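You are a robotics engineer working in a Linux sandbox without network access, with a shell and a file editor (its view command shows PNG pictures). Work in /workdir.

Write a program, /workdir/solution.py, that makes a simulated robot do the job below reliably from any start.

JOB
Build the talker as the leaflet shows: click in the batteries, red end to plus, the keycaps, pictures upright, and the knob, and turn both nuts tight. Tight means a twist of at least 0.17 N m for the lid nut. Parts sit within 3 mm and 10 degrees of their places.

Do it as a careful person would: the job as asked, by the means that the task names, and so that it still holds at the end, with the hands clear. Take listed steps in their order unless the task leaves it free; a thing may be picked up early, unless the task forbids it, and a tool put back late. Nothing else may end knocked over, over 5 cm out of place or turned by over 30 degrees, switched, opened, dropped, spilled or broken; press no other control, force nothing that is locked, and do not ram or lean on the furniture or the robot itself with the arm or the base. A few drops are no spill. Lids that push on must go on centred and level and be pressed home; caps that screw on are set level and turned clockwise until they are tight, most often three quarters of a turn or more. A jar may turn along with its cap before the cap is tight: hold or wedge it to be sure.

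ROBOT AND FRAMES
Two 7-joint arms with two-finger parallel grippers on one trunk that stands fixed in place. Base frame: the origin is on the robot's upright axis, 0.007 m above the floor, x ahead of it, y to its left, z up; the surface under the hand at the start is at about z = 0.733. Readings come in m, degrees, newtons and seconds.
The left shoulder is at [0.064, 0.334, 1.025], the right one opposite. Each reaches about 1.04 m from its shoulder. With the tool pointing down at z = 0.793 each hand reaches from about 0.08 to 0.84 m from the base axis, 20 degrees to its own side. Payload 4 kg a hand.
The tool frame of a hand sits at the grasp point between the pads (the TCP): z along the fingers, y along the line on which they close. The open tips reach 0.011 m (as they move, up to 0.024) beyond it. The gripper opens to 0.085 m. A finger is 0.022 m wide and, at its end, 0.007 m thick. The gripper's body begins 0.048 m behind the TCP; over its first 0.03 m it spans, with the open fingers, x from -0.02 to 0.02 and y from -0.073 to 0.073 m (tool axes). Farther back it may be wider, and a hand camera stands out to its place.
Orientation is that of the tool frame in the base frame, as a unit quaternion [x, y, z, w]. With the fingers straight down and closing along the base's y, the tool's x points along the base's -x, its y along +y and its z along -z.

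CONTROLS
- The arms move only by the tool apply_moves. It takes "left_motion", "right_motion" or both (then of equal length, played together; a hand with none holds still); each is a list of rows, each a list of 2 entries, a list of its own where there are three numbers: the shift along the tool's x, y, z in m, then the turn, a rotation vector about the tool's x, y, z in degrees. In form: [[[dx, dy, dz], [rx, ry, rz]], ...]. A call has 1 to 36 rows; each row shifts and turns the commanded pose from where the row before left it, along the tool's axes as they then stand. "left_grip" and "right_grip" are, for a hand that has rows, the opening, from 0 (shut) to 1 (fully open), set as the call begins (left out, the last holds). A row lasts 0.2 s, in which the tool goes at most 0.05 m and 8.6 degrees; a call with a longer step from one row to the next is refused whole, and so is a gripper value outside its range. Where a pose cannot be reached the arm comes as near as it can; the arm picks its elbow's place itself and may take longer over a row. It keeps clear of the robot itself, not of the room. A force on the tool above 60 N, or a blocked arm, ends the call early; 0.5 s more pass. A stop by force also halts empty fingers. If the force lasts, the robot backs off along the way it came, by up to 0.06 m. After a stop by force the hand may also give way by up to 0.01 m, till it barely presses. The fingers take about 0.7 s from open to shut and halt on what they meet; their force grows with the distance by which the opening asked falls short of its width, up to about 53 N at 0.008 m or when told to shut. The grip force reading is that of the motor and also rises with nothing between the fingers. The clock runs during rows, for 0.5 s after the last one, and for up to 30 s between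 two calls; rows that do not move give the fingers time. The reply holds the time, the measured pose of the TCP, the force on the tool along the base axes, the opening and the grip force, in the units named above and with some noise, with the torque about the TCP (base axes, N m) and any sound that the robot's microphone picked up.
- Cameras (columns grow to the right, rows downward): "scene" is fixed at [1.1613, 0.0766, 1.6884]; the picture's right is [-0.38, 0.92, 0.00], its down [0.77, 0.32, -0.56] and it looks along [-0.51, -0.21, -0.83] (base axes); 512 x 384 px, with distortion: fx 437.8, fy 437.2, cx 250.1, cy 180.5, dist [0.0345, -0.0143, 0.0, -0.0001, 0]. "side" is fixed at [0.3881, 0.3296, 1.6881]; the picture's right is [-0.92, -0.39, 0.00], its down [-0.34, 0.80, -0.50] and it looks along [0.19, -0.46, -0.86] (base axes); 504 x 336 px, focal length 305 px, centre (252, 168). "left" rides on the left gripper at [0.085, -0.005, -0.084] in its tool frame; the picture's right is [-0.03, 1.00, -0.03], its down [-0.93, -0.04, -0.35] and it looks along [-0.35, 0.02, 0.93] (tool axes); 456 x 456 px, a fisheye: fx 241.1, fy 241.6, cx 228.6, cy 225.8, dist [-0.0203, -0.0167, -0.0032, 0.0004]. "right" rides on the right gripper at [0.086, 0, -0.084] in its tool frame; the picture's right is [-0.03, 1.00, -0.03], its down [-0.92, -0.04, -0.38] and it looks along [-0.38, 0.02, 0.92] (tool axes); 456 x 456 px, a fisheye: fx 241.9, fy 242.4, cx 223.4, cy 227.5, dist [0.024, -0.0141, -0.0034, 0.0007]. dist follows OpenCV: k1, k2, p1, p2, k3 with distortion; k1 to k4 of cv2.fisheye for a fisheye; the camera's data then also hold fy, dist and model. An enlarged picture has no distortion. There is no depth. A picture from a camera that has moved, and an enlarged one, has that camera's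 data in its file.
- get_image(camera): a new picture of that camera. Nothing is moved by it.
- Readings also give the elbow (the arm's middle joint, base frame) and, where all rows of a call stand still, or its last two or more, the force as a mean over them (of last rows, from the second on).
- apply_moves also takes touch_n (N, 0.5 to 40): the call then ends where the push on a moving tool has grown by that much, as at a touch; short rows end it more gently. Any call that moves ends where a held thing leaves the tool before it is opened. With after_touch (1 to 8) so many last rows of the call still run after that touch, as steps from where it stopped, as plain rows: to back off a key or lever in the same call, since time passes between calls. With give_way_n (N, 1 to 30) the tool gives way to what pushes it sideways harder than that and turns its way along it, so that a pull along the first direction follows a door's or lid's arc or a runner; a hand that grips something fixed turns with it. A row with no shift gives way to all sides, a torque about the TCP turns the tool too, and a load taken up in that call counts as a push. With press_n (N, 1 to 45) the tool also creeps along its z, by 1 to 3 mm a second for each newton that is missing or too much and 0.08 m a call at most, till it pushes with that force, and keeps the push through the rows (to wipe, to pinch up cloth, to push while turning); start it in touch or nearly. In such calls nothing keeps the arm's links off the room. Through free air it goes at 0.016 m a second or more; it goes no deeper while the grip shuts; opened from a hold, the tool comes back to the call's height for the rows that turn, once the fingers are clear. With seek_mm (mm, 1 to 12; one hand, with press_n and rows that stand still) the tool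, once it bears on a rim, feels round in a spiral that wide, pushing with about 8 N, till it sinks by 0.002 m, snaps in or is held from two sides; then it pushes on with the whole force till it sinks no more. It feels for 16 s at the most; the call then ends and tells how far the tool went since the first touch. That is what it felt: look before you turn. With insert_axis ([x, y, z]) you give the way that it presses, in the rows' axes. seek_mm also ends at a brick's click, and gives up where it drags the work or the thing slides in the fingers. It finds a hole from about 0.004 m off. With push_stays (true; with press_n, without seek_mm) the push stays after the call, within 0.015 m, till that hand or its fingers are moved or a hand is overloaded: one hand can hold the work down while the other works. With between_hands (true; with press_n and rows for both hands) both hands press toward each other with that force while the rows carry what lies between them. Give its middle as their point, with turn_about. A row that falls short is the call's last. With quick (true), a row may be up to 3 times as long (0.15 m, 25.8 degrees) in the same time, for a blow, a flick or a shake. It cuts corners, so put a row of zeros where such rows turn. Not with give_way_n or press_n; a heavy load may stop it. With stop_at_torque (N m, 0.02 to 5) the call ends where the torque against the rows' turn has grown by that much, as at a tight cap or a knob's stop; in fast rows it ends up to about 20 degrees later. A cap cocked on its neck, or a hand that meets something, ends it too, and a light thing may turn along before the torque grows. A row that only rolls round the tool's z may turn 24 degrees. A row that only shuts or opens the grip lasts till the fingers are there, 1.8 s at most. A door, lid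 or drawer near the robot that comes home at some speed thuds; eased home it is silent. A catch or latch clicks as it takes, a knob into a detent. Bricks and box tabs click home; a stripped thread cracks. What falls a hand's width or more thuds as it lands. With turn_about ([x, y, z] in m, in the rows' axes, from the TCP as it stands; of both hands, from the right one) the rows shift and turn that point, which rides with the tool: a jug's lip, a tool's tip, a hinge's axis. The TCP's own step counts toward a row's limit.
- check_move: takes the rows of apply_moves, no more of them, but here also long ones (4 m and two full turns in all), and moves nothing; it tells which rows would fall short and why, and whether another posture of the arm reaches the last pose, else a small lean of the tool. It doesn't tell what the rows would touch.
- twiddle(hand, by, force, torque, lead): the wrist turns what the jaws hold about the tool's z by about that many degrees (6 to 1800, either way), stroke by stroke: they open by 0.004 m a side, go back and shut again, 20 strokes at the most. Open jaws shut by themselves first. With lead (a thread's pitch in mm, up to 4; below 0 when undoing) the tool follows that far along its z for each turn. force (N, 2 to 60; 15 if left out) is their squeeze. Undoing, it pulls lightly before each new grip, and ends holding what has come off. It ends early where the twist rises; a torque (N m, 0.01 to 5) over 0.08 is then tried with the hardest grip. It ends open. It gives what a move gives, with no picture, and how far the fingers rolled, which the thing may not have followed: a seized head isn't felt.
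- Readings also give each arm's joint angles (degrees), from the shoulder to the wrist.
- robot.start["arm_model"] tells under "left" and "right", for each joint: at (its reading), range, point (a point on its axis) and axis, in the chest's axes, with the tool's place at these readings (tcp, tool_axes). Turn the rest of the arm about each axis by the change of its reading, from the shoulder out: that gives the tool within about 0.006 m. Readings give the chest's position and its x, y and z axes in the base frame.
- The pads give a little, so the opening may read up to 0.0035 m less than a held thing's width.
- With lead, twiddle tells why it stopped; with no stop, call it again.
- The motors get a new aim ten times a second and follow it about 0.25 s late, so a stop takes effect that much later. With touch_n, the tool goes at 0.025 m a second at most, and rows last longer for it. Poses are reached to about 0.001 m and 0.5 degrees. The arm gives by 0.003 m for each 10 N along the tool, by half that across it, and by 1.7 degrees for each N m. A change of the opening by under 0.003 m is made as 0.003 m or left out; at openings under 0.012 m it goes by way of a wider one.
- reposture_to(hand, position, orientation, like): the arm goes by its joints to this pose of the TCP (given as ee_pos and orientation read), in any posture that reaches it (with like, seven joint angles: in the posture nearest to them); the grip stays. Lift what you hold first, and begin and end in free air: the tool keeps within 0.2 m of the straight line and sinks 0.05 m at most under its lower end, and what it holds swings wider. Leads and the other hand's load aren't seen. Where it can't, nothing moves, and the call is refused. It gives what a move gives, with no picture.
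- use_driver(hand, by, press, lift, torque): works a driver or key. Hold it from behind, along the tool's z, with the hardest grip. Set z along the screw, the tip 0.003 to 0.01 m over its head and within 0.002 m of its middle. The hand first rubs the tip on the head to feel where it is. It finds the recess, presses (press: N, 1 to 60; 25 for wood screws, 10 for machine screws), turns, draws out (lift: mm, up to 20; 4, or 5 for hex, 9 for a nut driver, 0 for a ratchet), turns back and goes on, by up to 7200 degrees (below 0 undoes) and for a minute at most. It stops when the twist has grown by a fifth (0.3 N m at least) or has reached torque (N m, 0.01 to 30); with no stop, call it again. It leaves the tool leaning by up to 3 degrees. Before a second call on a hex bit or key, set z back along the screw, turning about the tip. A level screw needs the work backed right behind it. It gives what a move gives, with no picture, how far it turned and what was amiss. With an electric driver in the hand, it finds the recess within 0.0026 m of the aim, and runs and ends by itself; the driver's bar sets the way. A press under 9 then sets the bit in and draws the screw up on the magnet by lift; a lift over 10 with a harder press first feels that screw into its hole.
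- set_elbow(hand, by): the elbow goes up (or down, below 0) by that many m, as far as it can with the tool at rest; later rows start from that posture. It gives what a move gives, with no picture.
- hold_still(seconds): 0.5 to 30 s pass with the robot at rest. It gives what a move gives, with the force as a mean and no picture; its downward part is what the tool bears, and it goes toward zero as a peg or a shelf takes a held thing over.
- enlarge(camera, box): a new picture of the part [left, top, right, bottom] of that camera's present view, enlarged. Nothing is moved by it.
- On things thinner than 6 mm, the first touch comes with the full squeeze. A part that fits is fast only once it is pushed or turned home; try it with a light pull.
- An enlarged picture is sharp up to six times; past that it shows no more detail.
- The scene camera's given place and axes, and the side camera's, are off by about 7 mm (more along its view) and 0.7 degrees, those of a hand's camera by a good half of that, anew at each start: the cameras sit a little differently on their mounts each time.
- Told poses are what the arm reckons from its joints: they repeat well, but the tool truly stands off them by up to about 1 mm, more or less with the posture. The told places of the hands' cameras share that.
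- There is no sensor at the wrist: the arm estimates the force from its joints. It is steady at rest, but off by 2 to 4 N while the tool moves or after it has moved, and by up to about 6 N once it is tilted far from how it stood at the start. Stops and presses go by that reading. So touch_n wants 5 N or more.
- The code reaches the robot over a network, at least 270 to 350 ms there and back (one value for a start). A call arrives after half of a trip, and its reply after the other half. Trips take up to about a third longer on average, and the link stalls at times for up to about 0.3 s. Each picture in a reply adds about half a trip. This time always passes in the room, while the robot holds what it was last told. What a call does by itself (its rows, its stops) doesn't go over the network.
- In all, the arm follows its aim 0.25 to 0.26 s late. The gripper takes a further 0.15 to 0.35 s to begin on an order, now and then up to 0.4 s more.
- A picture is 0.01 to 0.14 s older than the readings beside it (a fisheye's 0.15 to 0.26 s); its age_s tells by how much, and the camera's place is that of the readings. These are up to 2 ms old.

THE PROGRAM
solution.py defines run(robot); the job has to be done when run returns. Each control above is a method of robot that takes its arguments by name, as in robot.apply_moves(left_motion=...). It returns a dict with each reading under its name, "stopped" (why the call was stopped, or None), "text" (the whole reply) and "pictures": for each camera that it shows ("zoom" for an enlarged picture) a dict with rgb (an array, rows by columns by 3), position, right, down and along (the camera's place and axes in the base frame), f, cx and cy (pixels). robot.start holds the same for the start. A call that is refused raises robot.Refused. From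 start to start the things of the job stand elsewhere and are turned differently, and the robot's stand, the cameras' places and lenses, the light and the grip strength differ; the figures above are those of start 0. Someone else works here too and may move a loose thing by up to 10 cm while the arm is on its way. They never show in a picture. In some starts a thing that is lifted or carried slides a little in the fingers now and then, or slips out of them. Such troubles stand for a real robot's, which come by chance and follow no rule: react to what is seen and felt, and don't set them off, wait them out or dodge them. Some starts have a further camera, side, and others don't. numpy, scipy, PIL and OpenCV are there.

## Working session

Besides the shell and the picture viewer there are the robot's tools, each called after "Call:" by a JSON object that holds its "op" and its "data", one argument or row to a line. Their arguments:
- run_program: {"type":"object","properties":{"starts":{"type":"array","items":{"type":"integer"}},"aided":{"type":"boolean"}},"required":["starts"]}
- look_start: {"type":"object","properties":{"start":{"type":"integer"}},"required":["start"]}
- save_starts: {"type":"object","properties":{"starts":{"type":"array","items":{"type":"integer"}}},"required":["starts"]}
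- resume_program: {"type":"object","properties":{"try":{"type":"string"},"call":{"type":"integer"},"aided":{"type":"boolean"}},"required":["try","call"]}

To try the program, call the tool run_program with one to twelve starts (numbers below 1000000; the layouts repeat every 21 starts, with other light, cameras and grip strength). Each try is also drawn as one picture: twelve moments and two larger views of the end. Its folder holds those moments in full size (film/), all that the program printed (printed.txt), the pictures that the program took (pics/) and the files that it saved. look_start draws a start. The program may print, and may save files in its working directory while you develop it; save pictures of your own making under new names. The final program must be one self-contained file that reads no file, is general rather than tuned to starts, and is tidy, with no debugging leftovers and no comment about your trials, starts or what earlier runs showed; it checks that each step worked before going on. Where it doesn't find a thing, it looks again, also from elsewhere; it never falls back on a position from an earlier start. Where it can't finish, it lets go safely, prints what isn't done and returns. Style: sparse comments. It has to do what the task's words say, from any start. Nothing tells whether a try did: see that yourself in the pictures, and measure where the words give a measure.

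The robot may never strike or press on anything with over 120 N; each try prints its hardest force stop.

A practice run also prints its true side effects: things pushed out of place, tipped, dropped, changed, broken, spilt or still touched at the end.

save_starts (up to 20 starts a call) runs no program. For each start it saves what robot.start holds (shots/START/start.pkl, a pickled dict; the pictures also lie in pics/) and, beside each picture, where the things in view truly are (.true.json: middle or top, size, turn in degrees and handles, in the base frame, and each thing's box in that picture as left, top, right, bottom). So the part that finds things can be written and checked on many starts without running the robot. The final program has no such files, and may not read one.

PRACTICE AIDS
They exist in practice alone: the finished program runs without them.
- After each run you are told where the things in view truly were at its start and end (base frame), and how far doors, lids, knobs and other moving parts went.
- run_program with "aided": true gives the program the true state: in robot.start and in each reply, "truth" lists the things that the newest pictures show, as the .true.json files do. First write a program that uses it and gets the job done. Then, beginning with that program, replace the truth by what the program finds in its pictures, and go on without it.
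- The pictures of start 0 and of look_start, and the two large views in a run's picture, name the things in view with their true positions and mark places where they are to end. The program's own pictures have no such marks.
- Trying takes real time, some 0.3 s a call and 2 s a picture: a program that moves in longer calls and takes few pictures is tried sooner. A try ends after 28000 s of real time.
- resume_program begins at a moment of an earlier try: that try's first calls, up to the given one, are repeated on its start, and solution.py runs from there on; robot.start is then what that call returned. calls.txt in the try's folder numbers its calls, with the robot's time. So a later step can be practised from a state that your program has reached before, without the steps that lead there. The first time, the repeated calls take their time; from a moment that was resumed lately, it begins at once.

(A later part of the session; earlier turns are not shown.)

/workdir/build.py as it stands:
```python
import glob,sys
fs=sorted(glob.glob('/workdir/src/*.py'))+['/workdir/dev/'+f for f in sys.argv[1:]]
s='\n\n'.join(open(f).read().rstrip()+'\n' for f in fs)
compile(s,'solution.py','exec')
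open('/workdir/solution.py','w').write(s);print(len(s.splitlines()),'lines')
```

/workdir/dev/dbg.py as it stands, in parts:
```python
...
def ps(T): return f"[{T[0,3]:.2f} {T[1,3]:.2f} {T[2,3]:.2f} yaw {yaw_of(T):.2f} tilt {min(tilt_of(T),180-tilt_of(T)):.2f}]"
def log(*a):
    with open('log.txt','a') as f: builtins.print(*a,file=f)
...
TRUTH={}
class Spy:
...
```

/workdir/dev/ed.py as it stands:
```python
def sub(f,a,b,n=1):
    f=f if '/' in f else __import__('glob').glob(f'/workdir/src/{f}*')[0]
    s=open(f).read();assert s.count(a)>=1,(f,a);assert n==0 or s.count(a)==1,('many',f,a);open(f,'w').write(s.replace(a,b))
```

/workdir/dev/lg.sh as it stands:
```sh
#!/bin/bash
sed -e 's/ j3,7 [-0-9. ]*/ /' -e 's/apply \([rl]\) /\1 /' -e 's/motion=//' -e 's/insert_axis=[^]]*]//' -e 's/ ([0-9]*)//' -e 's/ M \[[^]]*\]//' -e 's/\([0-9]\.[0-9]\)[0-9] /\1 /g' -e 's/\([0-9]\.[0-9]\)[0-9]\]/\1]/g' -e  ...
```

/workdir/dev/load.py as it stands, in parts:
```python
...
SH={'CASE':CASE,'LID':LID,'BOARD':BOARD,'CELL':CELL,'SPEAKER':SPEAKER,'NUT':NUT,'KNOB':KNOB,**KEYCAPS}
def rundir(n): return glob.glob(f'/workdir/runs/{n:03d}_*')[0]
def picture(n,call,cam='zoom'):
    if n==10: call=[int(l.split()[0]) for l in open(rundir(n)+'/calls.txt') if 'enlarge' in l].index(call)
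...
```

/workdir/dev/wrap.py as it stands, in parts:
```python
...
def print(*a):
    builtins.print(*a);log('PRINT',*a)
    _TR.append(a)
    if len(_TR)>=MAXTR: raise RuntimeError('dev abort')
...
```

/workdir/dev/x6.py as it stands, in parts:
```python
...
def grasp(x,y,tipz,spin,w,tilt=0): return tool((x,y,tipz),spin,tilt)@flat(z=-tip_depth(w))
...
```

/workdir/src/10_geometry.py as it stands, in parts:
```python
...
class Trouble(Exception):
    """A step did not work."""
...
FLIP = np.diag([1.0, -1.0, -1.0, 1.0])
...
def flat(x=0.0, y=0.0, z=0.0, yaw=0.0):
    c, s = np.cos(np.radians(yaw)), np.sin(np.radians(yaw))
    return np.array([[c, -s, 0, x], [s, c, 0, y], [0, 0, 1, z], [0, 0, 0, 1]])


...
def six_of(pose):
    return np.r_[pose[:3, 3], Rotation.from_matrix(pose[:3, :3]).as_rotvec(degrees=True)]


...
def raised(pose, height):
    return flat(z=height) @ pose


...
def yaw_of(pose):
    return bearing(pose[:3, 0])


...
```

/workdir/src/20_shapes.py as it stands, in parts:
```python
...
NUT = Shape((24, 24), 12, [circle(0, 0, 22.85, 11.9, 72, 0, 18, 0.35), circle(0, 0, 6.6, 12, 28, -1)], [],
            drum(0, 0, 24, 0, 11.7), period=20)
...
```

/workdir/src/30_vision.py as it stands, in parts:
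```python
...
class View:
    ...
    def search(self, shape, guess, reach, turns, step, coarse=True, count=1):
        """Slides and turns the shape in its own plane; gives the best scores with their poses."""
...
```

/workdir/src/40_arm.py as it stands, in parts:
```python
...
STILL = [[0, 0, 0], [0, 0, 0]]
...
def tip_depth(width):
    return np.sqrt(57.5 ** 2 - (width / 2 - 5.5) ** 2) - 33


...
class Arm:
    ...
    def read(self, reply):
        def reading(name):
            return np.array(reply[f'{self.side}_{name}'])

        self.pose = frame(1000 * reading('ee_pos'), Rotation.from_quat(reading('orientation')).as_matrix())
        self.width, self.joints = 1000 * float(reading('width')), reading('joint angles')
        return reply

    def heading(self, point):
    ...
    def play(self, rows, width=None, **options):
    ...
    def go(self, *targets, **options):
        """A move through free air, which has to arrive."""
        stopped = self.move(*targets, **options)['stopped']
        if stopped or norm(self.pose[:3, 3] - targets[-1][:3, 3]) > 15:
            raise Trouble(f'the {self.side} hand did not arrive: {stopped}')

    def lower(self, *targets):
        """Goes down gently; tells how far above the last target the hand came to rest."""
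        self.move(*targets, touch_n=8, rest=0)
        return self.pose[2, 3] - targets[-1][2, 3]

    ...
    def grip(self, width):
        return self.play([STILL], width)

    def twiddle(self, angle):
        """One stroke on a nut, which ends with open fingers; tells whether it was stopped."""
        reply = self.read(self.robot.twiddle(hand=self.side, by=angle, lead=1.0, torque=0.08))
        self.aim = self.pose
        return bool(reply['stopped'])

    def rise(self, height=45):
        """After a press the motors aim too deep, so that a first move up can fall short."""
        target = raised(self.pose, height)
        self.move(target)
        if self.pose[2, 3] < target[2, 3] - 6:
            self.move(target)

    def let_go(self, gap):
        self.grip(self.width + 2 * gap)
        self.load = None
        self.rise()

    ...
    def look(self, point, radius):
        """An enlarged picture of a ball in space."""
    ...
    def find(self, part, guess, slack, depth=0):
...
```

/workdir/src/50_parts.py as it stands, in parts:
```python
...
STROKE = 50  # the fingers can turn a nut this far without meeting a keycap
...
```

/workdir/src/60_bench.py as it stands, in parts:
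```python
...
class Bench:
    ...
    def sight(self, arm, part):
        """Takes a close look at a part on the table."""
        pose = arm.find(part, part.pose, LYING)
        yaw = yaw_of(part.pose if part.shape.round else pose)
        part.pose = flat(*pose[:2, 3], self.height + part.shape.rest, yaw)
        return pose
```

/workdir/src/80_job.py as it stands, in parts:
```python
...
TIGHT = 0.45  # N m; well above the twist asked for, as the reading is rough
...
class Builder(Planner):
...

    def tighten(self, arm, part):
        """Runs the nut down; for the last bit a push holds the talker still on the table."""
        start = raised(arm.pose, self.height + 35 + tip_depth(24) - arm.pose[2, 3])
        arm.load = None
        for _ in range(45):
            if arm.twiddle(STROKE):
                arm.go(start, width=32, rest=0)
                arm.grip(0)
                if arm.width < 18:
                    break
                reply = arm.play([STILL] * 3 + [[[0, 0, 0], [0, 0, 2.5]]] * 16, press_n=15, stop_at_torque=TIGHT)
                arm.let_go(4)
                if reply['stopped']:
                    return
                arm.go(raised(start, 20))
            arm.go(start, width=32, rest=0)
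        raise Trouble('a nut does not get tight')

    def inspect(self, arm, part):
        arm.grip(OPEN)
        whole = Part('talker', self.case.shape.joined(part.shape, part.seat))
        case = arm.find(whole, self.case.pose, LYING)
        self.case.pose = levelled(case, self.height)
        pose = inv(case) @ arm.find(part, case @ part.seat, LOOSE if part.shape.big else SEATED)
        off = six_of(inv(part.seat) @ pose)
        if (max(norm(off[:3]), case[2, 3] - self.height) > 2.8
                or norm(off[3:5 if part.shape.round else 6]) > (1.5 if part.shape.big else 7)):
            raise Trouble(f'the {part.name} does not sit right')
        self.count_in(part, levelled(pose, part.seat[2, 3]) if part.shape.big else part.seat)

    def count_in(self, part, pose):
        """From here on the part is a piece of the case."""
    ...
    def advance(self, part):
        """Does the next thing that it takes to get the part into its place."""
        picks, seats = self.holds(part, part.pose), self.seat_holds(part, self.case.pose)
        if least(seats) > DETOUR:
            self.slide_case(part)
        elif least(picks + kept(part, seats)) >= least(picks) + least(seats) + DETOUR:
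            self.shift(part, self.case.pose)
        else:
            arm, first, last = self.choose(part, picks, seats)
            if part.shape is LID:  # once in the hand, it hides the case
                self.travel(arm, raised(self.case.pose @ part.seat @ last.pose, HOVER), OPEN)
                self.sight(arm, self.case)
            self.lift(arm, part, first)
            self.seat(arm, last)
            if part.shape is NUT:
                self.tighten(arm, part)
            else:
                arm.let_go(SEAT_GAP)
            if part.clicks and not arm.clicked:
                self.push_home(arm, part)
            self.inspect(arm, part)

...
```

```bash
cd /workdir; cat > dev/x10.py <<'EOF'
def run(robot):
    r=Spy(robot);a=Arm(r,'right')
    def tr(tag):
        a.look(a.pose[:3,3]-(0,0,25),90)
        n=min(TRUTH['lid nut'],key=lambda t:norm(np.array(t['centre'][:2])*1e3-a.pose[:2,3]));c=TRUTH['talker lid'][0]
        log('T',tag,'nut',n['yaw'],'lid',c['yaw'],'hand',ps(a.pose))
    base=flat(*a.pose[:2,3],741.43+35+tip_depth(24),67.4)@FLIP
    S=66
    start=base@flat(yaw=-S/2)
    a.grip(29.5);a.go(start,rest=0);tr('0')
    for k in range(21):
        a.play([STILL]+[[[0,0,0],[0,0,S/3]]]*3,21)
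        a.play([STILL]+[[[0,0,0],[0,0,-S/3]]]*3,29.5)
        if k%5==4: a.go(start,rest=0)
    tr('21')
    start=base@flat(yaw=-25)
    for k in range(6):
        a.go(start,rest=0)
        s=a.twiddle(50);tr(f'tw {s}')
        if s: break
    a.go(start,rest=0)
    for k in range(3):
        o=a.play([STILL]*8);log('T base',o['right_wrist_torque'])
    a.grip(0)
    for k in range(8):
        o=a.play([STILL]*2+[[[0,0,0],[0,0,1.5]]]*2+[STILL]*8,press_n=8,push_stays=True)
        tr(f"{o['right_wrist_torque']} {o['right_ft_force']}")
    a.grip(32)
    o=a.play([STILL]*8);log('T base',o['right_wrist_torque'],o['right_ft_force']);tr('open')
    a.rise(40)
EOF
python3 build.py dbg.py x10.py
```

```text
1512 lines
```

Call:
{"op": "resume_program", "data": {
  "try": "027_start13",
  "call": 250,
  "aided": true
}}

```text
start 13: the program ran to its end; ended at 785 s after 79 calls; force stops 0; side effects: none; picture: runs/029_start13/film.png
truly, at the start (base frame, m): talker case middle [0.683, -0.251, 0.763], turned -113.0 degrees; speaker middle [0.479, -0.264, 0.752], turned -109.0 degrees; switch board middle [0.637, -0.498, 0.751], turned -92.0 degrees; talker lid middle [0.764, 0.049, 0.76], turned 166.0 degrees; battery middle [0.8, -0.387, 0.748], turned 60.0 degrees; battery middle [0.542, -0.227, 0.748], turned -6.0 degrees; more keycap middle [0.521, -0.515, 0.749], turned -75.0 degrees; drink keycap middle [0.566, -0.021, 0.749], turned -159.0 degrees; eat keycap middle [0.608, 0.235, 0.749], turned -46.0 degrees; yes keycap middle [0.535, -0.587, 0.749], turned -106.0 degrees; no keycap middle [0.519, -0.124, 0.749], turned 38.0 degrees; help keycap middle [0.637, -0.064, 0.749], turned -116.0 degrees; lid nut middle [0.675, -0.687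, 0.747], turned 53.0 degrees; lid nut middle [0.404, -0.504, 0.747], turned -139.0 degrees; volume knob middle [0.461, -0.482, 0.75], turned -150.0 degrees; battery rest middle [0.491, -0.346, 0.745], turned 92.0 degrees
truly, at the end (base frame, m): talker case middle [0.684, -0.251, 0.763], turned -113.0 degrees; talker lid middle [0.684, -0.251, 0.774], turned -113.0 degrees; more keycap middle [0.7, -0.2, 0.773], turned -113.0 degrees; drink keycap middle [0.679, -0.249, 0.773], turned -113.0 degrees; eat keycap middle [0.658, -0.299, 0.773], turned -113.0 degrees; yes keycap middle [0.654, -0.18, 0.773], turned -115.0 degrees; no keycap middle [0.633, -0.23, 0.773], turned -113.0 degrees; help keycap middle [0.612, -0.279, 0.773], turned -113.0 degrees; lid nut middle [0.675, -0.687, 0.747], turned 53.0 degrees; lid nut middle [0.71, -0.16, 0.78], turned -16.0 degrees; volume knob middle [0.461, -0.482, 0.75], turned -150.0 degrees; battery rest middle [0.491, -0.346, 0.745], turned 92.0 degrees; leaflet middle [0.965, -0.345, 0.874], turned -96.0 degrees
```

```bash
cd /workdir; grep "^T" runs/029*/log.txt; dev/lg.sh 029 | sed -n 4,8p
```

```text
T 0 nut -9.0 lid -113.0 hand [709.50 -160.60 800.30 yaw 100.46 tilt 0.11]
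T 21 nut 50.0 lid -113.0 hand [709.40 -161.40 800.10 yaw 100.23 tilt 0.26]
T tw True nut -2.0 lid -113.0 hand [708.90 -160.20 800.50 yaw 71.04 tilt 0.16]
T base [0.16, 0.08, 0.04]
T base [0.15, 0.07, 0.05]
T base [0.15, 0.08, 0.05]
T [0.28, 0.28, 0.12] [-3.7, -1.4, 8.1] nut -5.0 lid -113.0 hand [709.30 -161.20 800.60 yaw 89.51 tilt 0.26]
T [0.14, 0.18, 0.06] [-4.8, -0.5, 8.0] nut -7.0 lid -113.0 hand [709.30 -161.20 800.50 yaw 86.68 tilt 0.16]
T [0.3, 0.01, 0.09] [-5.1, -1.9, 7.7] nut -8.0 lid -113.0 hand [709.30 -161.40 800.40 yaw 83.84 tilt 0.26]
T [0.12, 0.25, -0.07] [-4.2, -1.5, 8.2] nut -10.0 lid -113.0 hand [709.20 -161.40 800.20 yaw 80.67 tilt 0.11]
T [0.24, 0.21, 0.03] [-4.2, -2.3, 8.8] nut -12.0 lid -113.0 hand [709.20 -161.40 800.20 yaw 77.82 tilt 0.11]
T [0.32, 0.29, 0.05] [-4.0, -2.0, 7.6] nut -13.0 lid -113.0 hand [709.20 -161.50 800.10 yaw 74.63 tilt 0.32]
T [0.33, 0.42, 0.16] [-4.9, -2.5, 7.9] nut -14.0 lid -113.0 hand [709.10 -161.10 800.00 yaw 71.86 tilt 0.34]
T [0.39, 0.23, 0.42] [-6.0, -3.6, 9.0] nut -16.0 lid -113.0 hand [709.20 -161.10 799.90 yaw 68.81 tilt 0.26]
T base [0.1, 0.23, 0.25] [1.4, 0.6, 3.4]
T open nut -16.0 lid -113.0 hand [709.50 -160.00 797.30 yaw 68.40 tilt 0.16]
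5 535.8 r 4 grip=0.247 [709.1 -160.4 800.3 y33.9 t0.3] F [-1.0 -1.0 2.5] w 23.9 4.9 
6 538.2 r 4 grip=0.347 [709.7 -161.6 800.5 y100.5 t0.2] F [3.2 0.6 1.1] w 29.6 0.0 
7 544.9 r 4 grip=0.247 [708.2 -160.8 800.3 y33.9 t0.2] F [-4.2 -3.3 1.4] w 23.9 4.6 
8 547.3 r 4 grip=0.347 [709.6 -161.7 800.8 y100.5 t0.3] F [-0.4 -2.0 2.2] w 29.6 0.1 
9 554.0 r 4 grip=0.247 [708.6 -160.6 800.7 y34.1 t0.2] F [-0.6 0.0 1.1] w 23.9 5.9 
```

```bash
cd /workdir; grep -n twid runs/029*/calls.txt | cut -c1-200; wc -l runs/029*/calls.txt; grep -h "twidd.*stopped" runs/0{27,29}*/log.txt | sed -e 's/ F .*{/ {/' | cut -c1-300; grep -h "stop_at_torque" runs/027*/log.txt | cut -c1-330; grep -l twidd runs/*/log.txt; grep -h -A6 "twidd.*stopped" runs/01*/log.txt | sed -e 's/ j3,7 [-0-9. ]*/ /' | cut -c1-260 | tail -32
```

```text
303:303 736.3 s twiddle
329 runs/029_start13/calls.txt
309 789.6 (903) twidd r by=50 lead=1.0 torque=0.08 [708.90 -161.20 800.70 yaw 59.84 tilt 0.51] {'stopped': 'the twist at the wrist rose to the torque asked for', 'fingers rolled': 22.0, 'strokes': 2} 
383 1078.8 (1257) twidd r by=50 lead=1.0 torque=0.08 [635.10 -334.40 799.70 yaw -117.23 tilt 0.47] {'stopped': 'the twist at the wrist rose to the torque asked for', 'fingers rolled': 22.0, 'strokes': 2} 
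53 736.3 (291) twidd r by=50 lead=1.0 torque=0.08 [708.90 -160.20 800.50 yaw 71.04 tilt 0.16] {'stopped': 'the twist at the wrist rose to the torque asked for', 'fingers rolled': 32.0, 'strokes': 2} 
312 798.2 (918) apply r press_n=15 stop_at_torque=0.45 motion=19 [709.00 -160.80 798.10 yaw 64.11 tilt 0.11] F [-1.6, -0.2, 5.2] M [0.16, -0.26, 0.08] w 23.9 20.7 j3,7 -9.7 45.3 0.43 -0.262 {'stopped': 'stopped in row 15 (right hand): the torque grew by the amount asked; the commanded pose is now the measured one', 'stopped in r
386 1087.1 (1272) apply r press_n=15 stop_at_torque=0.45 motion=19 [635.00 -334.80 799.00 yaw -112.27 tilt 0.11] F [0.4, 1.5, 3.1] M [-0.01, 0.18, -0.01] w 23.5 21.5 j3,7 26.6 -94.3 0.385 -0.259 {'stopped': 'stopped in row 14 (right hand): the torque grew by the amount asked; the commanded pose is now the measured one', 'stopped
runs/015_start0/log.txt
runs/016_start0/log.txt
runs/017_start0/log.txt
runs/018_start0/log.txt
runs/027_start13/log.txt
runs/029_start13/log.txt
   fit2 LID q=0.82 [663.03 -266.04 746.50 yaw -109.95 tilt 0.01] d [ 2.75  0.12  0.4   0.    0.01 -1.2 ]
REL [ 95.11 -11.99  18.75   0.33  -0.37   0.18]
9 721.0 apply l motion=14 grip=0.0 [629.30 -149.50 796.20 yaw -40.23 tilt 30.21] F [-0.7, 0.2, -1.6] M [-0.02, 0.0, -0.15] w 0.0 42.3 
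--
31 811.1 twidd r by=50 lead=1.0 torque=0.25 [617.90 -350.40 793.30 yaw -105.69 tilt 0.23] F [-1.3, -0.1, -1.7] M [0.03, -0.24, -0.06] w 35.1 0.0 {'stopped': 'the twist at the wrist rose to the torque asked for', 'fingers rolled': 12.0, 'strokes': 2} 
TEXT ['fingers rolled: 12.0', 'strokes: 2', 'stopped: the twist at the wrist rose to the torque asked for']
32 813.0 apply r motion=5 grip=0.471 [618.70 -350.60 823.40 yaw -85.54 tilt 0.26] F [-0.8, -0.1, -0.9] M [0.02, -0.17, -0.01] w 40.5 0.0 
   fit7 NUT q=0.79 [618.29 -351.42 767.66 yaw -112.41 tilt 0.07] d [ 0.99  0.1   1.54 -0.05  0.02 -1.86]
   fit8 LID q=0.85 [662.36 -267.13 746.66 yaw -110.74 tilt 0.04] d [ 0.6  -0.22  0.1  -0.    0.   -0.2 ]
REL [ 94.43 -11.36  21.06  -0.05   0.02  -1.66]
35 815.7 apply r motion=3 grip=0.388 [617.70 -351.00 793.10 yaw -85.70 tilt 0.26] F [-1.7, 0.4, -0.3] M [0.05, -0.26, 0.09] w 33.3 0.1 
36 828.0 twidd r by=50 lead=1.0 torque=0.35 [616.90 -351.10 794.20 yaw -87.89 tilt 0.65] F [-1.2, -0.9, -0.5] M [0.14, -0.15, -0.03] w 35.1 0.0 {'stopped': 'the twist at the wrist rose to the torque asked for', 'fingers rolled': 1.0, 'strokes': 2} 
TEXT ['fingers rolled: 1.0', 'strokes: 2', 'stopped: the twist at the wrist rose to the torque asked for']
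37 829.4 apply r motion=3 grip=0.471 [618.00 -350.50 823.40 yaw -85.54 tilt 0.16] F [-1.0, -0.6, -1.3] M [0.14, -0.21, 0.06] w 40.5 0.1 
   fit9 NUT q=0.78 [617.25 -351.57 767.91 yaw -115.59 tilt 0.12] d [ 0.93 -0.28  1.71 -0.11 -0.06 -4.85]
   fit10 LID q=0.86 [662.05 -267.41 746.89 yaw -111.11 tilt 0.04] d [ 0.38 -0.19  0.24 -0.    0.   -0.37]
REL [ 94.63 -11.48  21.08  -0.11  -0.06  -4.48]
40 832.1 apply r motion=3 grip=0.388 [617.50 -350.80 793.00 yaw -86.19 tilt 0.11] F [-1.7, 0.1, -0.7] M [-0.01, -0.22, 0.03] w 33.3 0.0 
41 844.9 twidd r by=50 lead=1.0 torque=0.5 [615.50 -351.30 793.90 yaw -90.97 tilt 0.26] F [-2.0, 0.4, -1.6] M [-0.05, -0.28, -0.02] w 35.7 0.1 {'stopped': 'the twist at the wrist rose to the torque asked for', 'fingers rolled': 1.0, 'strokes': 2} 
TEXT ['fingers rolled: 1.0', 'strokes: 2', 'stopped: the twist at the wrist rose to the torque asked for']
42 846.3 apply r motion=3 grip=0.471 [617.80 -350.70 823.40 yaw -86.27 tilt 0.23] F [-0.7, -0.4, -1.4] M [0.07, -0.1, 0.05] w 40.8 0.0 
   fit11 NUT q=0.76 [616.34 -351.50 767.80 yaw -100.97 tilt 0.06] d [ 0.9  -0.36  1.37 -0.06 -0.07 10.14]
   fit12 LID q=0.88 [661.28 -267.97 746.97 yaw -111.53 tilt 0.04] d [ 0.79 -0.52  0.08 -0.    0.   -0.42]
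REL [ 94.19 -11.15  20.9   -0.05  -0.07  10.56]
45 849.1 apply r motion=3 grip=0.388 [615.80 -351.50 793.70 yaw -86.76 tilt 0.11] F [-0.4, -0.6, -0.1] M [0.14, -0.15, 0.13] w 32.7 0.1 
46 861.3 twidd r by=50 lead=1.0 torque=0.7 [614.90 -351.00 794.80 yaw -93.56 tilt 0.26] F [-1.0, 0.2, -1.8] M [-0.04, -0.23, 0.01] w 35.1 0.0 {'stopped': 'the twist at the wrist rose to the torque asked for', 'fingers rolled': 1.0, 'strokes': 2} 
TEXT ['fingers rolled: 1.0', 'strokes: 2', 'stopped: the twist at the wrist rose to the torque asked for']
47 862.7 apply r motion=3 grip=0.471 [615.70 -351.10 823.80 yaw -86.60 tilt 0.26] F [-2.3, 0.0, -0.8] M [0.13, -0.37, 0.08] w 40.5 0.0 
   fit13 NUT q=0.75 [615.18 -351.67 767.85 yaw -101.08 tilt 0.22] d [ 0.76 -0.16  1.35 -0.19 -0.15 10.45]
   fit14 LID q=0.85 [660.86 -268.28 747.06 yaw -111.81 tilt 0.05] d [ 0.44 -0.27  0.09 -0.    0.   -0.28]
REL [ 94.38 -11.43  20.87  -0.19  -0.16  10.73]
50 865.4 apply r motion=3 grip=0.388 [614.40 -351.20 793.10 yaw -86.68 tilt 0.26] F [-0.3, -0.2, -1.5] M [0.01, -0.1, 0.09] w 33.3 0.0 
```

```bash
cd /workdir/dev; python3 - <<'EOF'
from ed import sub
s=open('/workdir/src/80_job.py').read()
a=s.index('    def tighten(');b=s.index('    def inspect(')
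s=s[:a]+'''    def tighten(self, arm, part, grasp):
        """Runs the nut down; for the last bit a push holds the talker still on the table."""
        arm.load, firm = None, 0
        for _ in range(50):
            before = self.case.pose
            stopped = arm.twiddle(STROKE)
            with contextlib.suppress(Trouble):
                self.sight(arm, self.case)
            firm = firm + 1 if stopped or yaw_of(inv(self.case.pose) @ before) > 6 else 0
            if abs(six_of(inv(before) @ self.case.pose)).max() < 2:
                self.case.pose = before
            start = raised(self.case.pose @ part.seat @ grasp.pose, -1.5)
            arm.go(start, width=32, rest=0)
            if firm:
                arm.grip(0)
                if arm.width < 18:
                    break
                arm.play([STILL] * 3 + [[[0, 0, 0], [0, 0, 2.5]]] * 14,
                         press_n=min(0.45 * arm.squeeze, 15), stop_at_torque=TIGHT)
                arm.let_go(4)
                if firm == 2:
                    return
                self.sight(arm, self.case)
                start = raised(self.case.pose @ part.seat @ grasp.pose, -1.5)
                arm.lower(raised(start, 25), start)
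        raise Trouble('a nut does not get tight')

'''+s[b:]
open('/workdir/src/80_job.py','w').write(s)
sub('80','self.tighten(arm, part)','self.tighten(arm, part, last)')
sub('40','''reading('joint angles')
''','''reading('joint angles')
        self.squeeze = float(reading('finger_force'))
''')
EOF
cat > skip.py <<'EOF'
# ---- dev only: no nut run-down
def _tg(self,arm,part,grasp):
    arm.load=None;arm.twiddle(STROKE)
    with contextlib.suppress(Trouble): self.sight(arm,self.case)
    arm.rise()
Builder.tighten=_tg
_insp=Builder.inspect
Builder.inspect=lambda self,arm,part:self.count_in(part,part.seat) if part.shape is NUT else _insp(self,arm,part)
EOF
cat > sm.sh <<'EOF'
#!/bin/bash
# summary of odd things in runs
for n in "$@"; do echo "== $(basename /workdir/runs/${n}_*)"; python3 - <<PY
import re,glob
ctx=''
for l in open(glob.glob('/workdir/runs/${n}_*/log.txt')[0]):
    l=l.strip()
    if l.startswith('## '): ctx=l[3:]
    m=re.search(r'q=([\d.]+)',l);o=None
    if l.startswith('PRINT'): o=l[:170]
    elif l.startswith(('## slide','## push','## right','## retr')): o=' '
    elif 'seek' in l: o='seek '+l[l.find('{'):][:150]
    elif 'repos' in l and 'calib' not in ctx: o=l[:40]
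    elif "'heard'" in l and 'snap' not in l: o=l[l.find("'heard"):][:50]
    elif m and not l.startswith('hunt') and 'calib' not in ctx:
        d=[float(x) for x in l[l.rfind('[')+1:-1].split()]
        if float(m[1])<.55 or (l.startswith('gauge') and max(map(abs,d))>2.6) or (not ctx.startswith('take') and max(map(abs,d[:3]))>3.5): o=re.sub(' +',' ',l[:l.find('[')]+l[l.rfind('d ['):])
    if o: print(' ',ctx,'|',o)
PY
done
EOF
chmod +x sm.sh; cd ..; python3 build.py dbg.py wrap.py skip.py; dev/sm.sh 027
```

```text
1535 lines
== 027_start13
  push_home right more keycap call 137 |  
  seat right spin90 tilt0 w36 call 182 | seek {'stopped': 'stopped in row 6 (right hand): it sank and bears again, or is held from two sides; the commanded pose is now the measured one', 'the righ
  seat right spin120 tilt0 w25.5 call 396 | seek {'stopped': 'stopped in row 6 (right hand): it sank and bears again, or is held from two sides; the commanded pose is now the measured one', 'the righ
  push_home right knob call 405 |  
  inspect right knob call 410 | PRINT The talker is built.
```

Call:
{"op": "run_program", "data": {
  "starts": [1,2,4,20],
  "aided": true
}}

```text
start 1: the program ran to its end; ended at 706 s after 334 calls; force stops 0; side effects: none; picture: runs/030_start1/film.png
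truly, at the start (base frame, m): talker case middle [0.663, 0.004, 0.77], turned -164.0 degrees; speaker middle [0.533, -0.306, 0.759], turned 58.0 degrees; switch board middle [0.732, -0.218, 0.758], turned 98.0 degrees; talker lid middle [0.766, 0.247, 0.768], turned -92.0 degrees; battery middle [0.866, -0.039, 0.756], turned 91.0 degrees; battery middle [0.617, -0.179, 0.756], turned 12.0 degrees; more keycap middle [0.874, -0.274, 0.757], turned 20.0 degrees; drink keycap middle [0.73, -0.498, 0.757], turned -102.0 degrees; eat keycap middle [0.711, -0.382, 0.757], turned -84.0 degrees; yes keycap middle [0.638, -0.339, 0.757], turned -80.0 degrees; no keycap middle [0.609, 0.348, 0.757], turned 83.0 degrees; help keycap middle [0.822, 0.012, 0.757], turned 15.0 degrees; lid nut middle [0.532, -0.36, 0.755], turned 75.0 degrees; lid nut middle [0.602, 0.226, 0.755], turned -143.0 degrees; volume knob middle [0.625, 0.435, 0.757], turned 29.0 degrees; battery rest middle [0.571, -0.232, 0.753], turned -102.0 degrees
truly, at the end (base frame, m): talker case middle [0.656, 0.082, 0.77], turned -150.0 degrees; speaker middle [0.753, 0.071, 0.765], turned 80.0 degrees; switch board middle [0.641, 0.107, 0.77], turned -150.0 degrees; talker lid middle [0.656, 0.082, 0.781], turned -150.0 degrees; battery middle [0.708, 0.045, 0.766], turned -150.0 degrees; battery middle [0.66, 0.017, 0.766], turned -149.0 degrees; more keycap middle [0.7, 0.113, 0.781], turned -150.0 degrees; drink keycap middle [0.654, 0.086, 0.781], turned -150.0 degrees; eat keycap middle [0.607, 0.059, 0.781], turned -149.0 degrees; yes keycap middle [0.675, 0.156, 0.781], turned -149.0 degrees; no keycap middle [0.628, 0.129, 0.781], turned -150.0 degrees; help keycap middle [0.582, 0.102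, 0.781], turned -150.0 degrees; lid nut middle [0.568, 0.045, 0.791], turned 75.0 degrees; lid nut middle [0.731, 0.139, 0.791], turned -135.0 degrees; volume knob middle [0.616, -0.009, 0.791], turned -1.0 degrees; battery rest middle [0.571, -0.232, 0.753], turned -102.0 degrees
The talker is built.

start 2: the program ran to its end; ended at 510 s after 373 calls; force stops 0; side effects: talker eat on the floor; picture: runs/030_start2/film.png
truly, at the start (base frame, m): 
truly, at the end (base frame, m): 
Trying again: the place of the battery cannot be brought within reach
Trying again: not to be seen: eat keycap
Trying again: not to be seen: eat keycap
Trying again: not to be seen: eat keycap
dev abort

start 4: the program ran to its end; ended at 489 s after 278 calls; force stops 0; side effects: none; picture: runs/030_start4/film.png
truly, at the start (base frame, m): talker case middle [0.722, -0.085, 0.767], turned -84.0 degrees; speaker middle [0.57, 0.204, 0.756], turned 50.0 degrees; switch board middle [0.877, -0.355, 0.755], turned 61.0 degrees; talker lid middle [0.765, 0.241, 0.765], turned -106.0 degrees; battery middle [0.562, -0.031, 0.753], turned -90.0 degrees; battery middle [0.856, -0.213, 0.753], turned 120.0 degrees; more keycap middle [0.707, -0.26, 0.754], turned -177.0 degrees; drink keycap middle [0.773, -0.233, 0.754], turned 155.0 degrees; eat keycap middle [0.801, 0.433, 0.754], turned 25.0 degrees; yes keycap middle [0.703, -0.346, 0.754], turned -38.0 degrees; no keycap middle [0.588, -0.37, 0.754], turned -16.0 degrees; help keycap middle [0.742, -0.439, 0.754], turned 107.0 degrees; lid nut middle [0.596, 0.111, 0.752], turned -8.0 degrees; lid nut middle [0.727, -0.54, 0.752], turned -105.0 degrees; volume knob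 middle [0.554, 0.292, 0.754], turned -71.0 degrees; battery rest middle [0.605, -0.273, 0.75], turned -80.0 degrees
truly, at the end (base frame, m): talker case middle [0.833, -0.096, 0.767], turned -58.0 degrees; speaker middle [0.57, 0.204, 0.756], turned 50.0 degrees; switch board middle [0.877, -0.355, 0.755], turned 61.0 degrees; talker lid middle [0.765, 0.241, 0.765], turned -106.0 degrees; battery middle [0.591, 0.092, 0.753], turned -144.0 degrees; battery middle [0.868, -0.042, 0.763], turned -57.0 degrees; more keycap middle [0.707, -0.26, 0.754], turned -177.0 degrees; drink keycap middle [0.782, -0.244, 0.754], turned 141.0 degrees; eat keycap middle [0.801, 0.433, 0.754], turned 25.0 degrees; yes keycap middle [0.703, -0.346, 0.754], turned -38.0 degrees; no keycap middle [0.588, -0.37, 0.754], turned -16.0 degrees; help keycap middle [0.742, -0.439, 0.754], turned 107.0 degrees; lid nut middle [0.587, 0.122, 0.752], turned -7.0 degrees; lid nut middle [0.727, -0.54, 0.752], turned -105.0 degrees; volume knob middle [0.554, 0.292, 0.754], turned -71.0 degrees; battery rest middle [0.605, -0.273, 0.75], turned -80.0 degrees
Trying again: the fingers missed the battery
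Trying again: the fingers missed the battery
Trying again: the battery is not where it was expected
Trying again: the place of the battery cannot be brought within reach
dev abort

start 20: the program ran to its end; ended at 695 s after 410 calls; force stops 0; side effects: none; picture: runs/030_start20/film.png
truly, at the start (base frame, m): talker case middle [0.771, -0.061, 0.753], turned 169.0 degrees; speaker middle [0.621, -0.017, 0.742], turned 86.0 degrees; switch board middle [0.806, -0.411, 0.741], turned 4.0 degrees; talker lid middle [0.768, 0.265, 0.751], turned -97.0 degrees; battery middle [0.662, -0.185, 0.739], turned 55.0 degrees; battery middle [0.645, -0.532, 0.739], turned -22.0 degrees; more keycap middle [0.729, -0.21, 0.74], turned -29.0 degrees; drink keycap middle [0.628, -0.358, 0.74], turned -38.0 degrees; eat keycap middle [0.601, 0.175, 0.74], turned -139.0 degrees; yes keycap middle [0.56, -0.288, 0.74], turned -142.0 degrees; no keycap middle [0.569, -0.036, 0.74], turned -156.0 degrees; help keycap middle [0.563, -0.125, 0.74], turned 37.0 degrees; lid nut middle [0.665, -0.261, 0.738], turned -79.0 degrees; lid nut middle [0.575, 0.114, 0.738], turned -159.0 degrees; volume knob middle [0.643, 0.372, 0.74], turned -129.0 degrees; battery rest middle [0.599, -0.209, 0.736], turned -88.0 degrees
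truly, at the end (base frame, m): talker case middle [0.866, -0.112, 0.753], turned -171.0 degrees; speaker middle [0.953, -0.156, 0.748], turned 91.0 degrees; switch board middle [0.86, -0.082, 0.753], turned -171.0 degrees; talker lid middle [0.768, 0.265, 0.751], turned -97.0 degrees; battery middle [0.902, -0.165, 0.749], turned -171.0 degrees; battery middle [0.846, -0.174, 0.749], turned -171.0 degrees; more keycap middle [0.918, -0.098, 0.764], turned -169.0 degrees; drink keycap middle [0.864, -0.107, 0.764], turned -170.0 degrees; eat keycap middle [0.811, -0.115, 0.764], turned -171.0 degrees; yes keycap middle [0.56, -0.288, 0.74], turned -142.0 degrees; no keycap middle [0.72, -0.298, 0.74], turned 110.0 degrees; help keycap middle [0.563, -0.125, 0.74], turned 37.0 degrees; lid nut middle [0.657, -0.263, 0.744], turned 170.0 degrees; lid nut middle [0.575, 0.114, 0.738], turned -159.0 degrees; volume knob middle [0.643, 0.372, 0.74], turned -129.0 degrees; battery rest middle [0.589, -0.227, 0.736], turned -98.0 degrees
Trying again: the more keycap is not where it was expected
Trying again: the case is not where it was expected
Trying again: the place of the yes keycap cannot be brought within reach
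Trying again: not to be seen: nut
dev abort
```

```bash
cd /workdir; dev/sm.sh 030 031 032 033
```

```text
== 
  inspect right battery call 97 | fit12 other q=0.80 d [-7.29 -4.67 -0.84 0. -0. 0.22]
  inspect right battery call 113 | fit17 other q=0.74 d [-4.85 -1.78 -0.88 0. 0. 0.33]
  slide_case more keycap call 154 |  
  take right more keycap spin0 tilt-8 w36 call 172 | fit35 more q=0.15 d [ 4.77 5.43 0.26 0. 0. 11.14]
  take right more keycap spin0 tilt-8 w36 call 172 | PRINT Trying again: the more keycap is not where it was expected
  set_down right  spin90 tilt0 w36 call 211 | gauge q=0.84 d [-0.82 -2.33 -2.73 -1.01 0.56 -0.44]
  seat right spin180 tilt8 w36 call 221 | fit40 other q=0.38 d [-13.12 -16.41 0.52 0. 0. 11.46]
  seat right spin180 tilt8 w36 call 221 | PRINT Trying again: the case is not where it was expected
  seat right spin180 tilt8 w36 call 266 | seek {'stopped': 'stopped in row 6 (right hand): it sank and bears again, or is held from two sides; the commanded pose is now the measured one', 'the righ
  inspect right more keycap call 275 | fit45 other q=0.70 d [-6.68 -5.79 0.43 -0. -0. -1.56]
  seat right spin180 tilt15 w36 call 299 | gauge q=0.78 d [ 0.6 0.1 -2.67 -1.1 -1.11 -0.58]
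  slide_case yes keycap call 310 |  
  slide_case yes keycap call 318 |  
  slide_case yes keycap call 318 | PRINT Trying again: the place of the yes keycap cannot be brought within reach
  survey call 321 | PRINT Trying again: not to be seen: nut
== 031_*
== 032_*
== 033_*basename: extra operand ‘/workdir/runs/030_start20’
Try 'basename --help' for more information.
Traceback (most recent call last):
  File "<stdin>", line 3, in <module>
IndexError: list index out of range
Traceback (most recent call last):
  File "<stdin>", line 3, in <module>
IndexError: list index out of range
Traceback (most recent call last):
  File "<stdin>", line 3, in <module>
IndexError: list index out of range
```

```bash
cd /workdir; sed -i 's#runs/$1_\*/log.txt#runs/$1_start$2/log.txt#' dev/lg.sh; python3 - <<'EOF'
s=open('/workdir/dev/sm.sh').read()
s=s.replace('''for n in "$@"; do echo "== $(basename /workdir/runs/${n}_*)";''','''for d in /workdir/runs/$1_start${2:-*}; do echo "== $(basename $d)";''').replace("glob.glob('/workdir/runs/${n}_*/log.txt')[0]","'$d/log.txt'")
open('/workdir/dev/sm.sh','w').write(s)
s=open('/workdir/dev/load.py').read()
s=s.replace("def rundir(n): return glob.glob(f'/workdir/runs/{n:03d}_*')[0]","def rundir(n):\n    n=str(n).split('/');return glob.glob(f'/workdir/runs/{int(n[0]):03d}_start'+(n[1] if n[1:] else '*'))[0]")
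open('/workdir/dev/load.py','w').write(s)
EOF
for s in 1 2 4; do dev/sm.sh 030 $s | cut -c1-170; done; dev/lg.sh 030 2 | cut -c1-130 | head -70 | grep -v "fit"
```

```text
== 030_start1
  seat left spin90 tilt8 w36 call 208 | gauge q=0.90 d [-0.88 0.19 -5.95 -0.78 0.17 0.09]
  slide_case nut call 278 |  
  seat left spin120 tilt0 w25.5 call 320 | seek {'stopped': 'stopped in row 6 (left hand): it sank and bears again, or is held from two sides; the commanded pose is now t
  inspect left knob call 329 | PRINT The talker is built.
== 030_start2
  slide_case battery call 83 |  
  take right case spin90 tilt0 w3.7 call 93 | 'heard': 'thud'}
  slide_case battery call 102 |  
  slide_case battery call 102 | PRINT Trying again: the place of the battery cannot be brought within reach
  survey call 104 | PRINT Trying again: not to be seen: eat keycap
  survey call 193 | PRINT Trying again: not to be seen: eat keycap
  survey call 283 | PRINT Trying again: not to be seen: eat keycap
== 030_start4
  slide_case battery call 53 |  
  take right battery spin180 tilt0 w14.1 call 98 | PRINT Trying again: the fingers missed the battery
  take right battery spin180 tilt8 w14.1 call 163 | PRINT Trying again: the fingers missed the battery
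  seat right spin180 tilt8 w14.1 call 235 | fit23 CELL q=0.00 d [ 3.46 3.06 0. -0. 0. -8.22]
  seat right spin180 tilt8 w14.1 call 235 | gauge q=0.00 d [ 5.49 2.13 -7.98 -0. 0. -13.22]
  seat right spin180 tilt8 w14.1 call 235 | PRINT Trying again: the battery is not where it was expected
  slide_case battery call 269 |  
  slide_case battery call 278 |  
  slide_case battery call 278 | PRINT Trying again: the place of the battery cannot be brought within reach
## calibrate call 2
3 9.7 repos r [509.8 -300.2 1170.2 y-0.0 t22.2] F [1.1 -0.8 -1.0] w 85.1 0.1 
4 19.0 repos l [509.6 209.9 1170.4 y0.1 t22.0] F [1.4 -0.6 -2.5] w 85.1 0.2 
 hunt CASE q=0.6 [738.9 -153.8 739.6 y-97.8 t0.0]
 gauge q=0.6 [735.8 -155.7 748.1 y-97.7 t2.7] d [ 735.8 -155.7 748.1 -2.9 -0.8 -97.7]
 hunt CASE q=0.6 [734.9 -146.0 740.1 y-97.3 t0.0]
 gauge q=0.6 [735.4 -148.5 737.5 y-96.9 t1.0] d [ 735.4 -148.5 737.5 1.0 -0.5 -96.9]
7 43.6 r 10 [339.0 -269.8 960.4 y-0.1 t0.1] F [2.4 -1.4 1.1] w 85.1 0.0 
8 47.2 l 14 grip=1.0 [621.9 -79.1 1018.1 y-35.2 t15.1] F [-1.3 -3.3 -1.9] w 85.1 0.1 
 gauge q=0.8 [739.0 -149.6 740.4 y-97.2 t0.1] d [ 0.6 3.7 2.7 -1.0 -0.2 -0.3]
10 53.9 l 11 grip=1.0 [701.2 -30.1 910.0 y-95.5 t41.9] F [-1.9 -0.9 -0.6] w 85.1 0.0 
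 gauge q=0.8 [742.2 -152.2 739.7 y-97.2 t0.0] d [ 2.1 3.4 -0.6 0.0 0.0 0.0]
12 57.8 l 8 grip=1.0 [599.6 -62.7 923.3 y-110.4 t8.3] F [0.1 -2.8 -0.2] w 85.1 0.1 
 gauge q=0.8 [742.4 -153.0 741.1 y-97.3 t0.3] d [ 0.7 0.3 1.3 0.3 -0.1 -0.1]
14 64.2 l 21 grip=1.0 [604.7 -49.1 923.8 y34.4 t7.8] F [0.7 -0.7 -1.4] w 85.1 0.0 
 gauge q=0.7 [735.4 -151.7 739.7 y-97.3 t0.3] d [-0.4 -7.0 -1.3 -0.3 0.0 -0.0]
16 69.3 l 15 [339.9 270.6 960.4 y-0.1 t0.1] F [0.4 0.9 -2.1] w 85.1 0.1 
17 73.2 r 15 grip=1.0 [716.3 -149.2 1015.6 y14.5 t14.8] F [0.7 -0.5 -0.8] w 85.1 0.0 
 gauge q=0.9 [738.4 -152.5 742.9 y-97.9 t0.2] d [-1.3 -0.2 2.9 0.2 0.1 -0.5 ]
19 80.4 r 11 grip=1.0 [700.9 -262.4 905.7 y74.6 t42.1] F [1.1 -1.8 1.4] w 85.1 0.1 
 gauge q=0.8 [736.5 -155.3 742.0 y-97.9 t0.1] d [ 3.0 -1.4 -0.8 -0.1 0.1 0.0]
21 84.5 r 8 grip=1.0 [700.5 -169.8 921.2 y89.5 t7.9] F [0.9 -0.3 -0.6] w 85.1 0.1 
 gauge q=0.8 [736.8 -154.0 742.8 y-97.9 t0.1] d [-1.3 0.1 0.7 -0.0 0.0 -0.0]
23 91.1 r 21 grip=1.0 [698.4 -155.9 922.7 y-55.5 t8.0] F [1.9 -0.8 -0.8] w 85.1 0.0 
 gauge q=0.8 [739.9 -153.8 742.9 y-97.9 t0.3] d [-0.6 3. 0.1 0.2 -0.2 0.0]
## survey call 24
25 96.1 r 14 grip=0.0 [509.6 -299.8 1169.8 y-0.1 t21.9] F [0.5 -1.2 -0.7] w 0.0 67.7 
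scan 1
39 105.9 r 10 [339.7 -270.4 959.9 y-0.0 t0.1] F [1.6 -1.9 1.0] w 0.0 67.8 
40 109.2 l 12 grip=0.0 [510.5 209.2 1170.3 y-0.0 t21.9] F [-0.2 -0.8 -2.4] w 0.0 45.8 
scan 2
 hunt BOARD q=0.8 [755.3 -526.7 740.0 y-47.4 t0.0]
 hunt LID q=0.8 [844.7 184.2 739.7 y76.5 t0.0]
 hunt LID q=0.9 [844.5 185.0 738.8 y76.8 t0.0]
 hunt CELL q=0.7 [673.5 -312.6 746.4 y-176.5 t0.0]
 hunt CELL q=0.2 [984.1 -210.0 746.5 y171.2 t0.0]
 hunt CELL q=0.4 [948.0 -229.2 746.5 y-107.3 t0.0]
 hunt SPEAKER q=0.9 [855.6 -278.0 739.4 y68.2 t0.0]
 hunt more q=0.8 [764.5 -321.9 740.0 y-127.6 t0.0]
 hunt drink q=0.7 [660.5 -365.6 739.9 y162.8 t0.0]
 hunt eat q=0.8 [586.9 25.7 739.7 y-24.4 t0.0]
 hunt eat q=0.8 [587.2 25.7 740.2 y-24.4 t0.0]
 hunt yes q=0.7 [594.5 -72.3 740.2 y57.5 t0.0]
 hunt no q=0.2 [935.9 -256.7 739.5 y-139.5 t0.0]
 hunt no q=0.8 [630.2 251.3 740.0 y-26.0 t0.0]
 hunt help q=0.7 [551.6 -165.5 739.3 y6.6 t0.0]
 hunt NUT q=0.7 [578.9 -438.2 739.7 y102.0 t0.0]
 hunt NUT q=0.5 [519.4 -231.8 739.7 y174.6 t0.0]
 hunt NUT q=0.8 [520.4 -234.0 739.8 y175.8 t0.0]
 hunt KNOB q=0.7 [782.3 -22.9 739.6 y-7.6 t0.0]
 hunt KNOB q=0.7 [783.0 -22.3 739.5 y172.7 t0.0]
54 149.0 l 11 [339.5 269.6 960.6 y-0.0 t0.2] F [2.0 -0.5 0.5] w 0.0 45.6 
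55 152.2 r 12 grip=0.0 [460.1 -470.4 1120.0 y0.1 t21.9] F [1.9 -1.3 0.4] w 0.0 67.8 
scan 3
69 162.3 r 11 [339.6 -269.7 959.6 y-0.1 t0.5] F [1.6 -1.1 0.8] w 0.0 67.3 
70 165.6 l 12 grip=0.0 [440.1 60.2 1120.1 y0.0 t21.6] F [1.3 -1.2 -2.2] w 0.0 46.0 
scan 4
 hunt CELL q=0.7 [584.3 -635.7 746.6 y86.3 t0.0]
 hunt CELL q=0.0 [450.2 -334.5 746.7 y-101.3 t0.0]
#### advance battery call 83
## slide_case battery call 83
## shift yes keycap call 83
```

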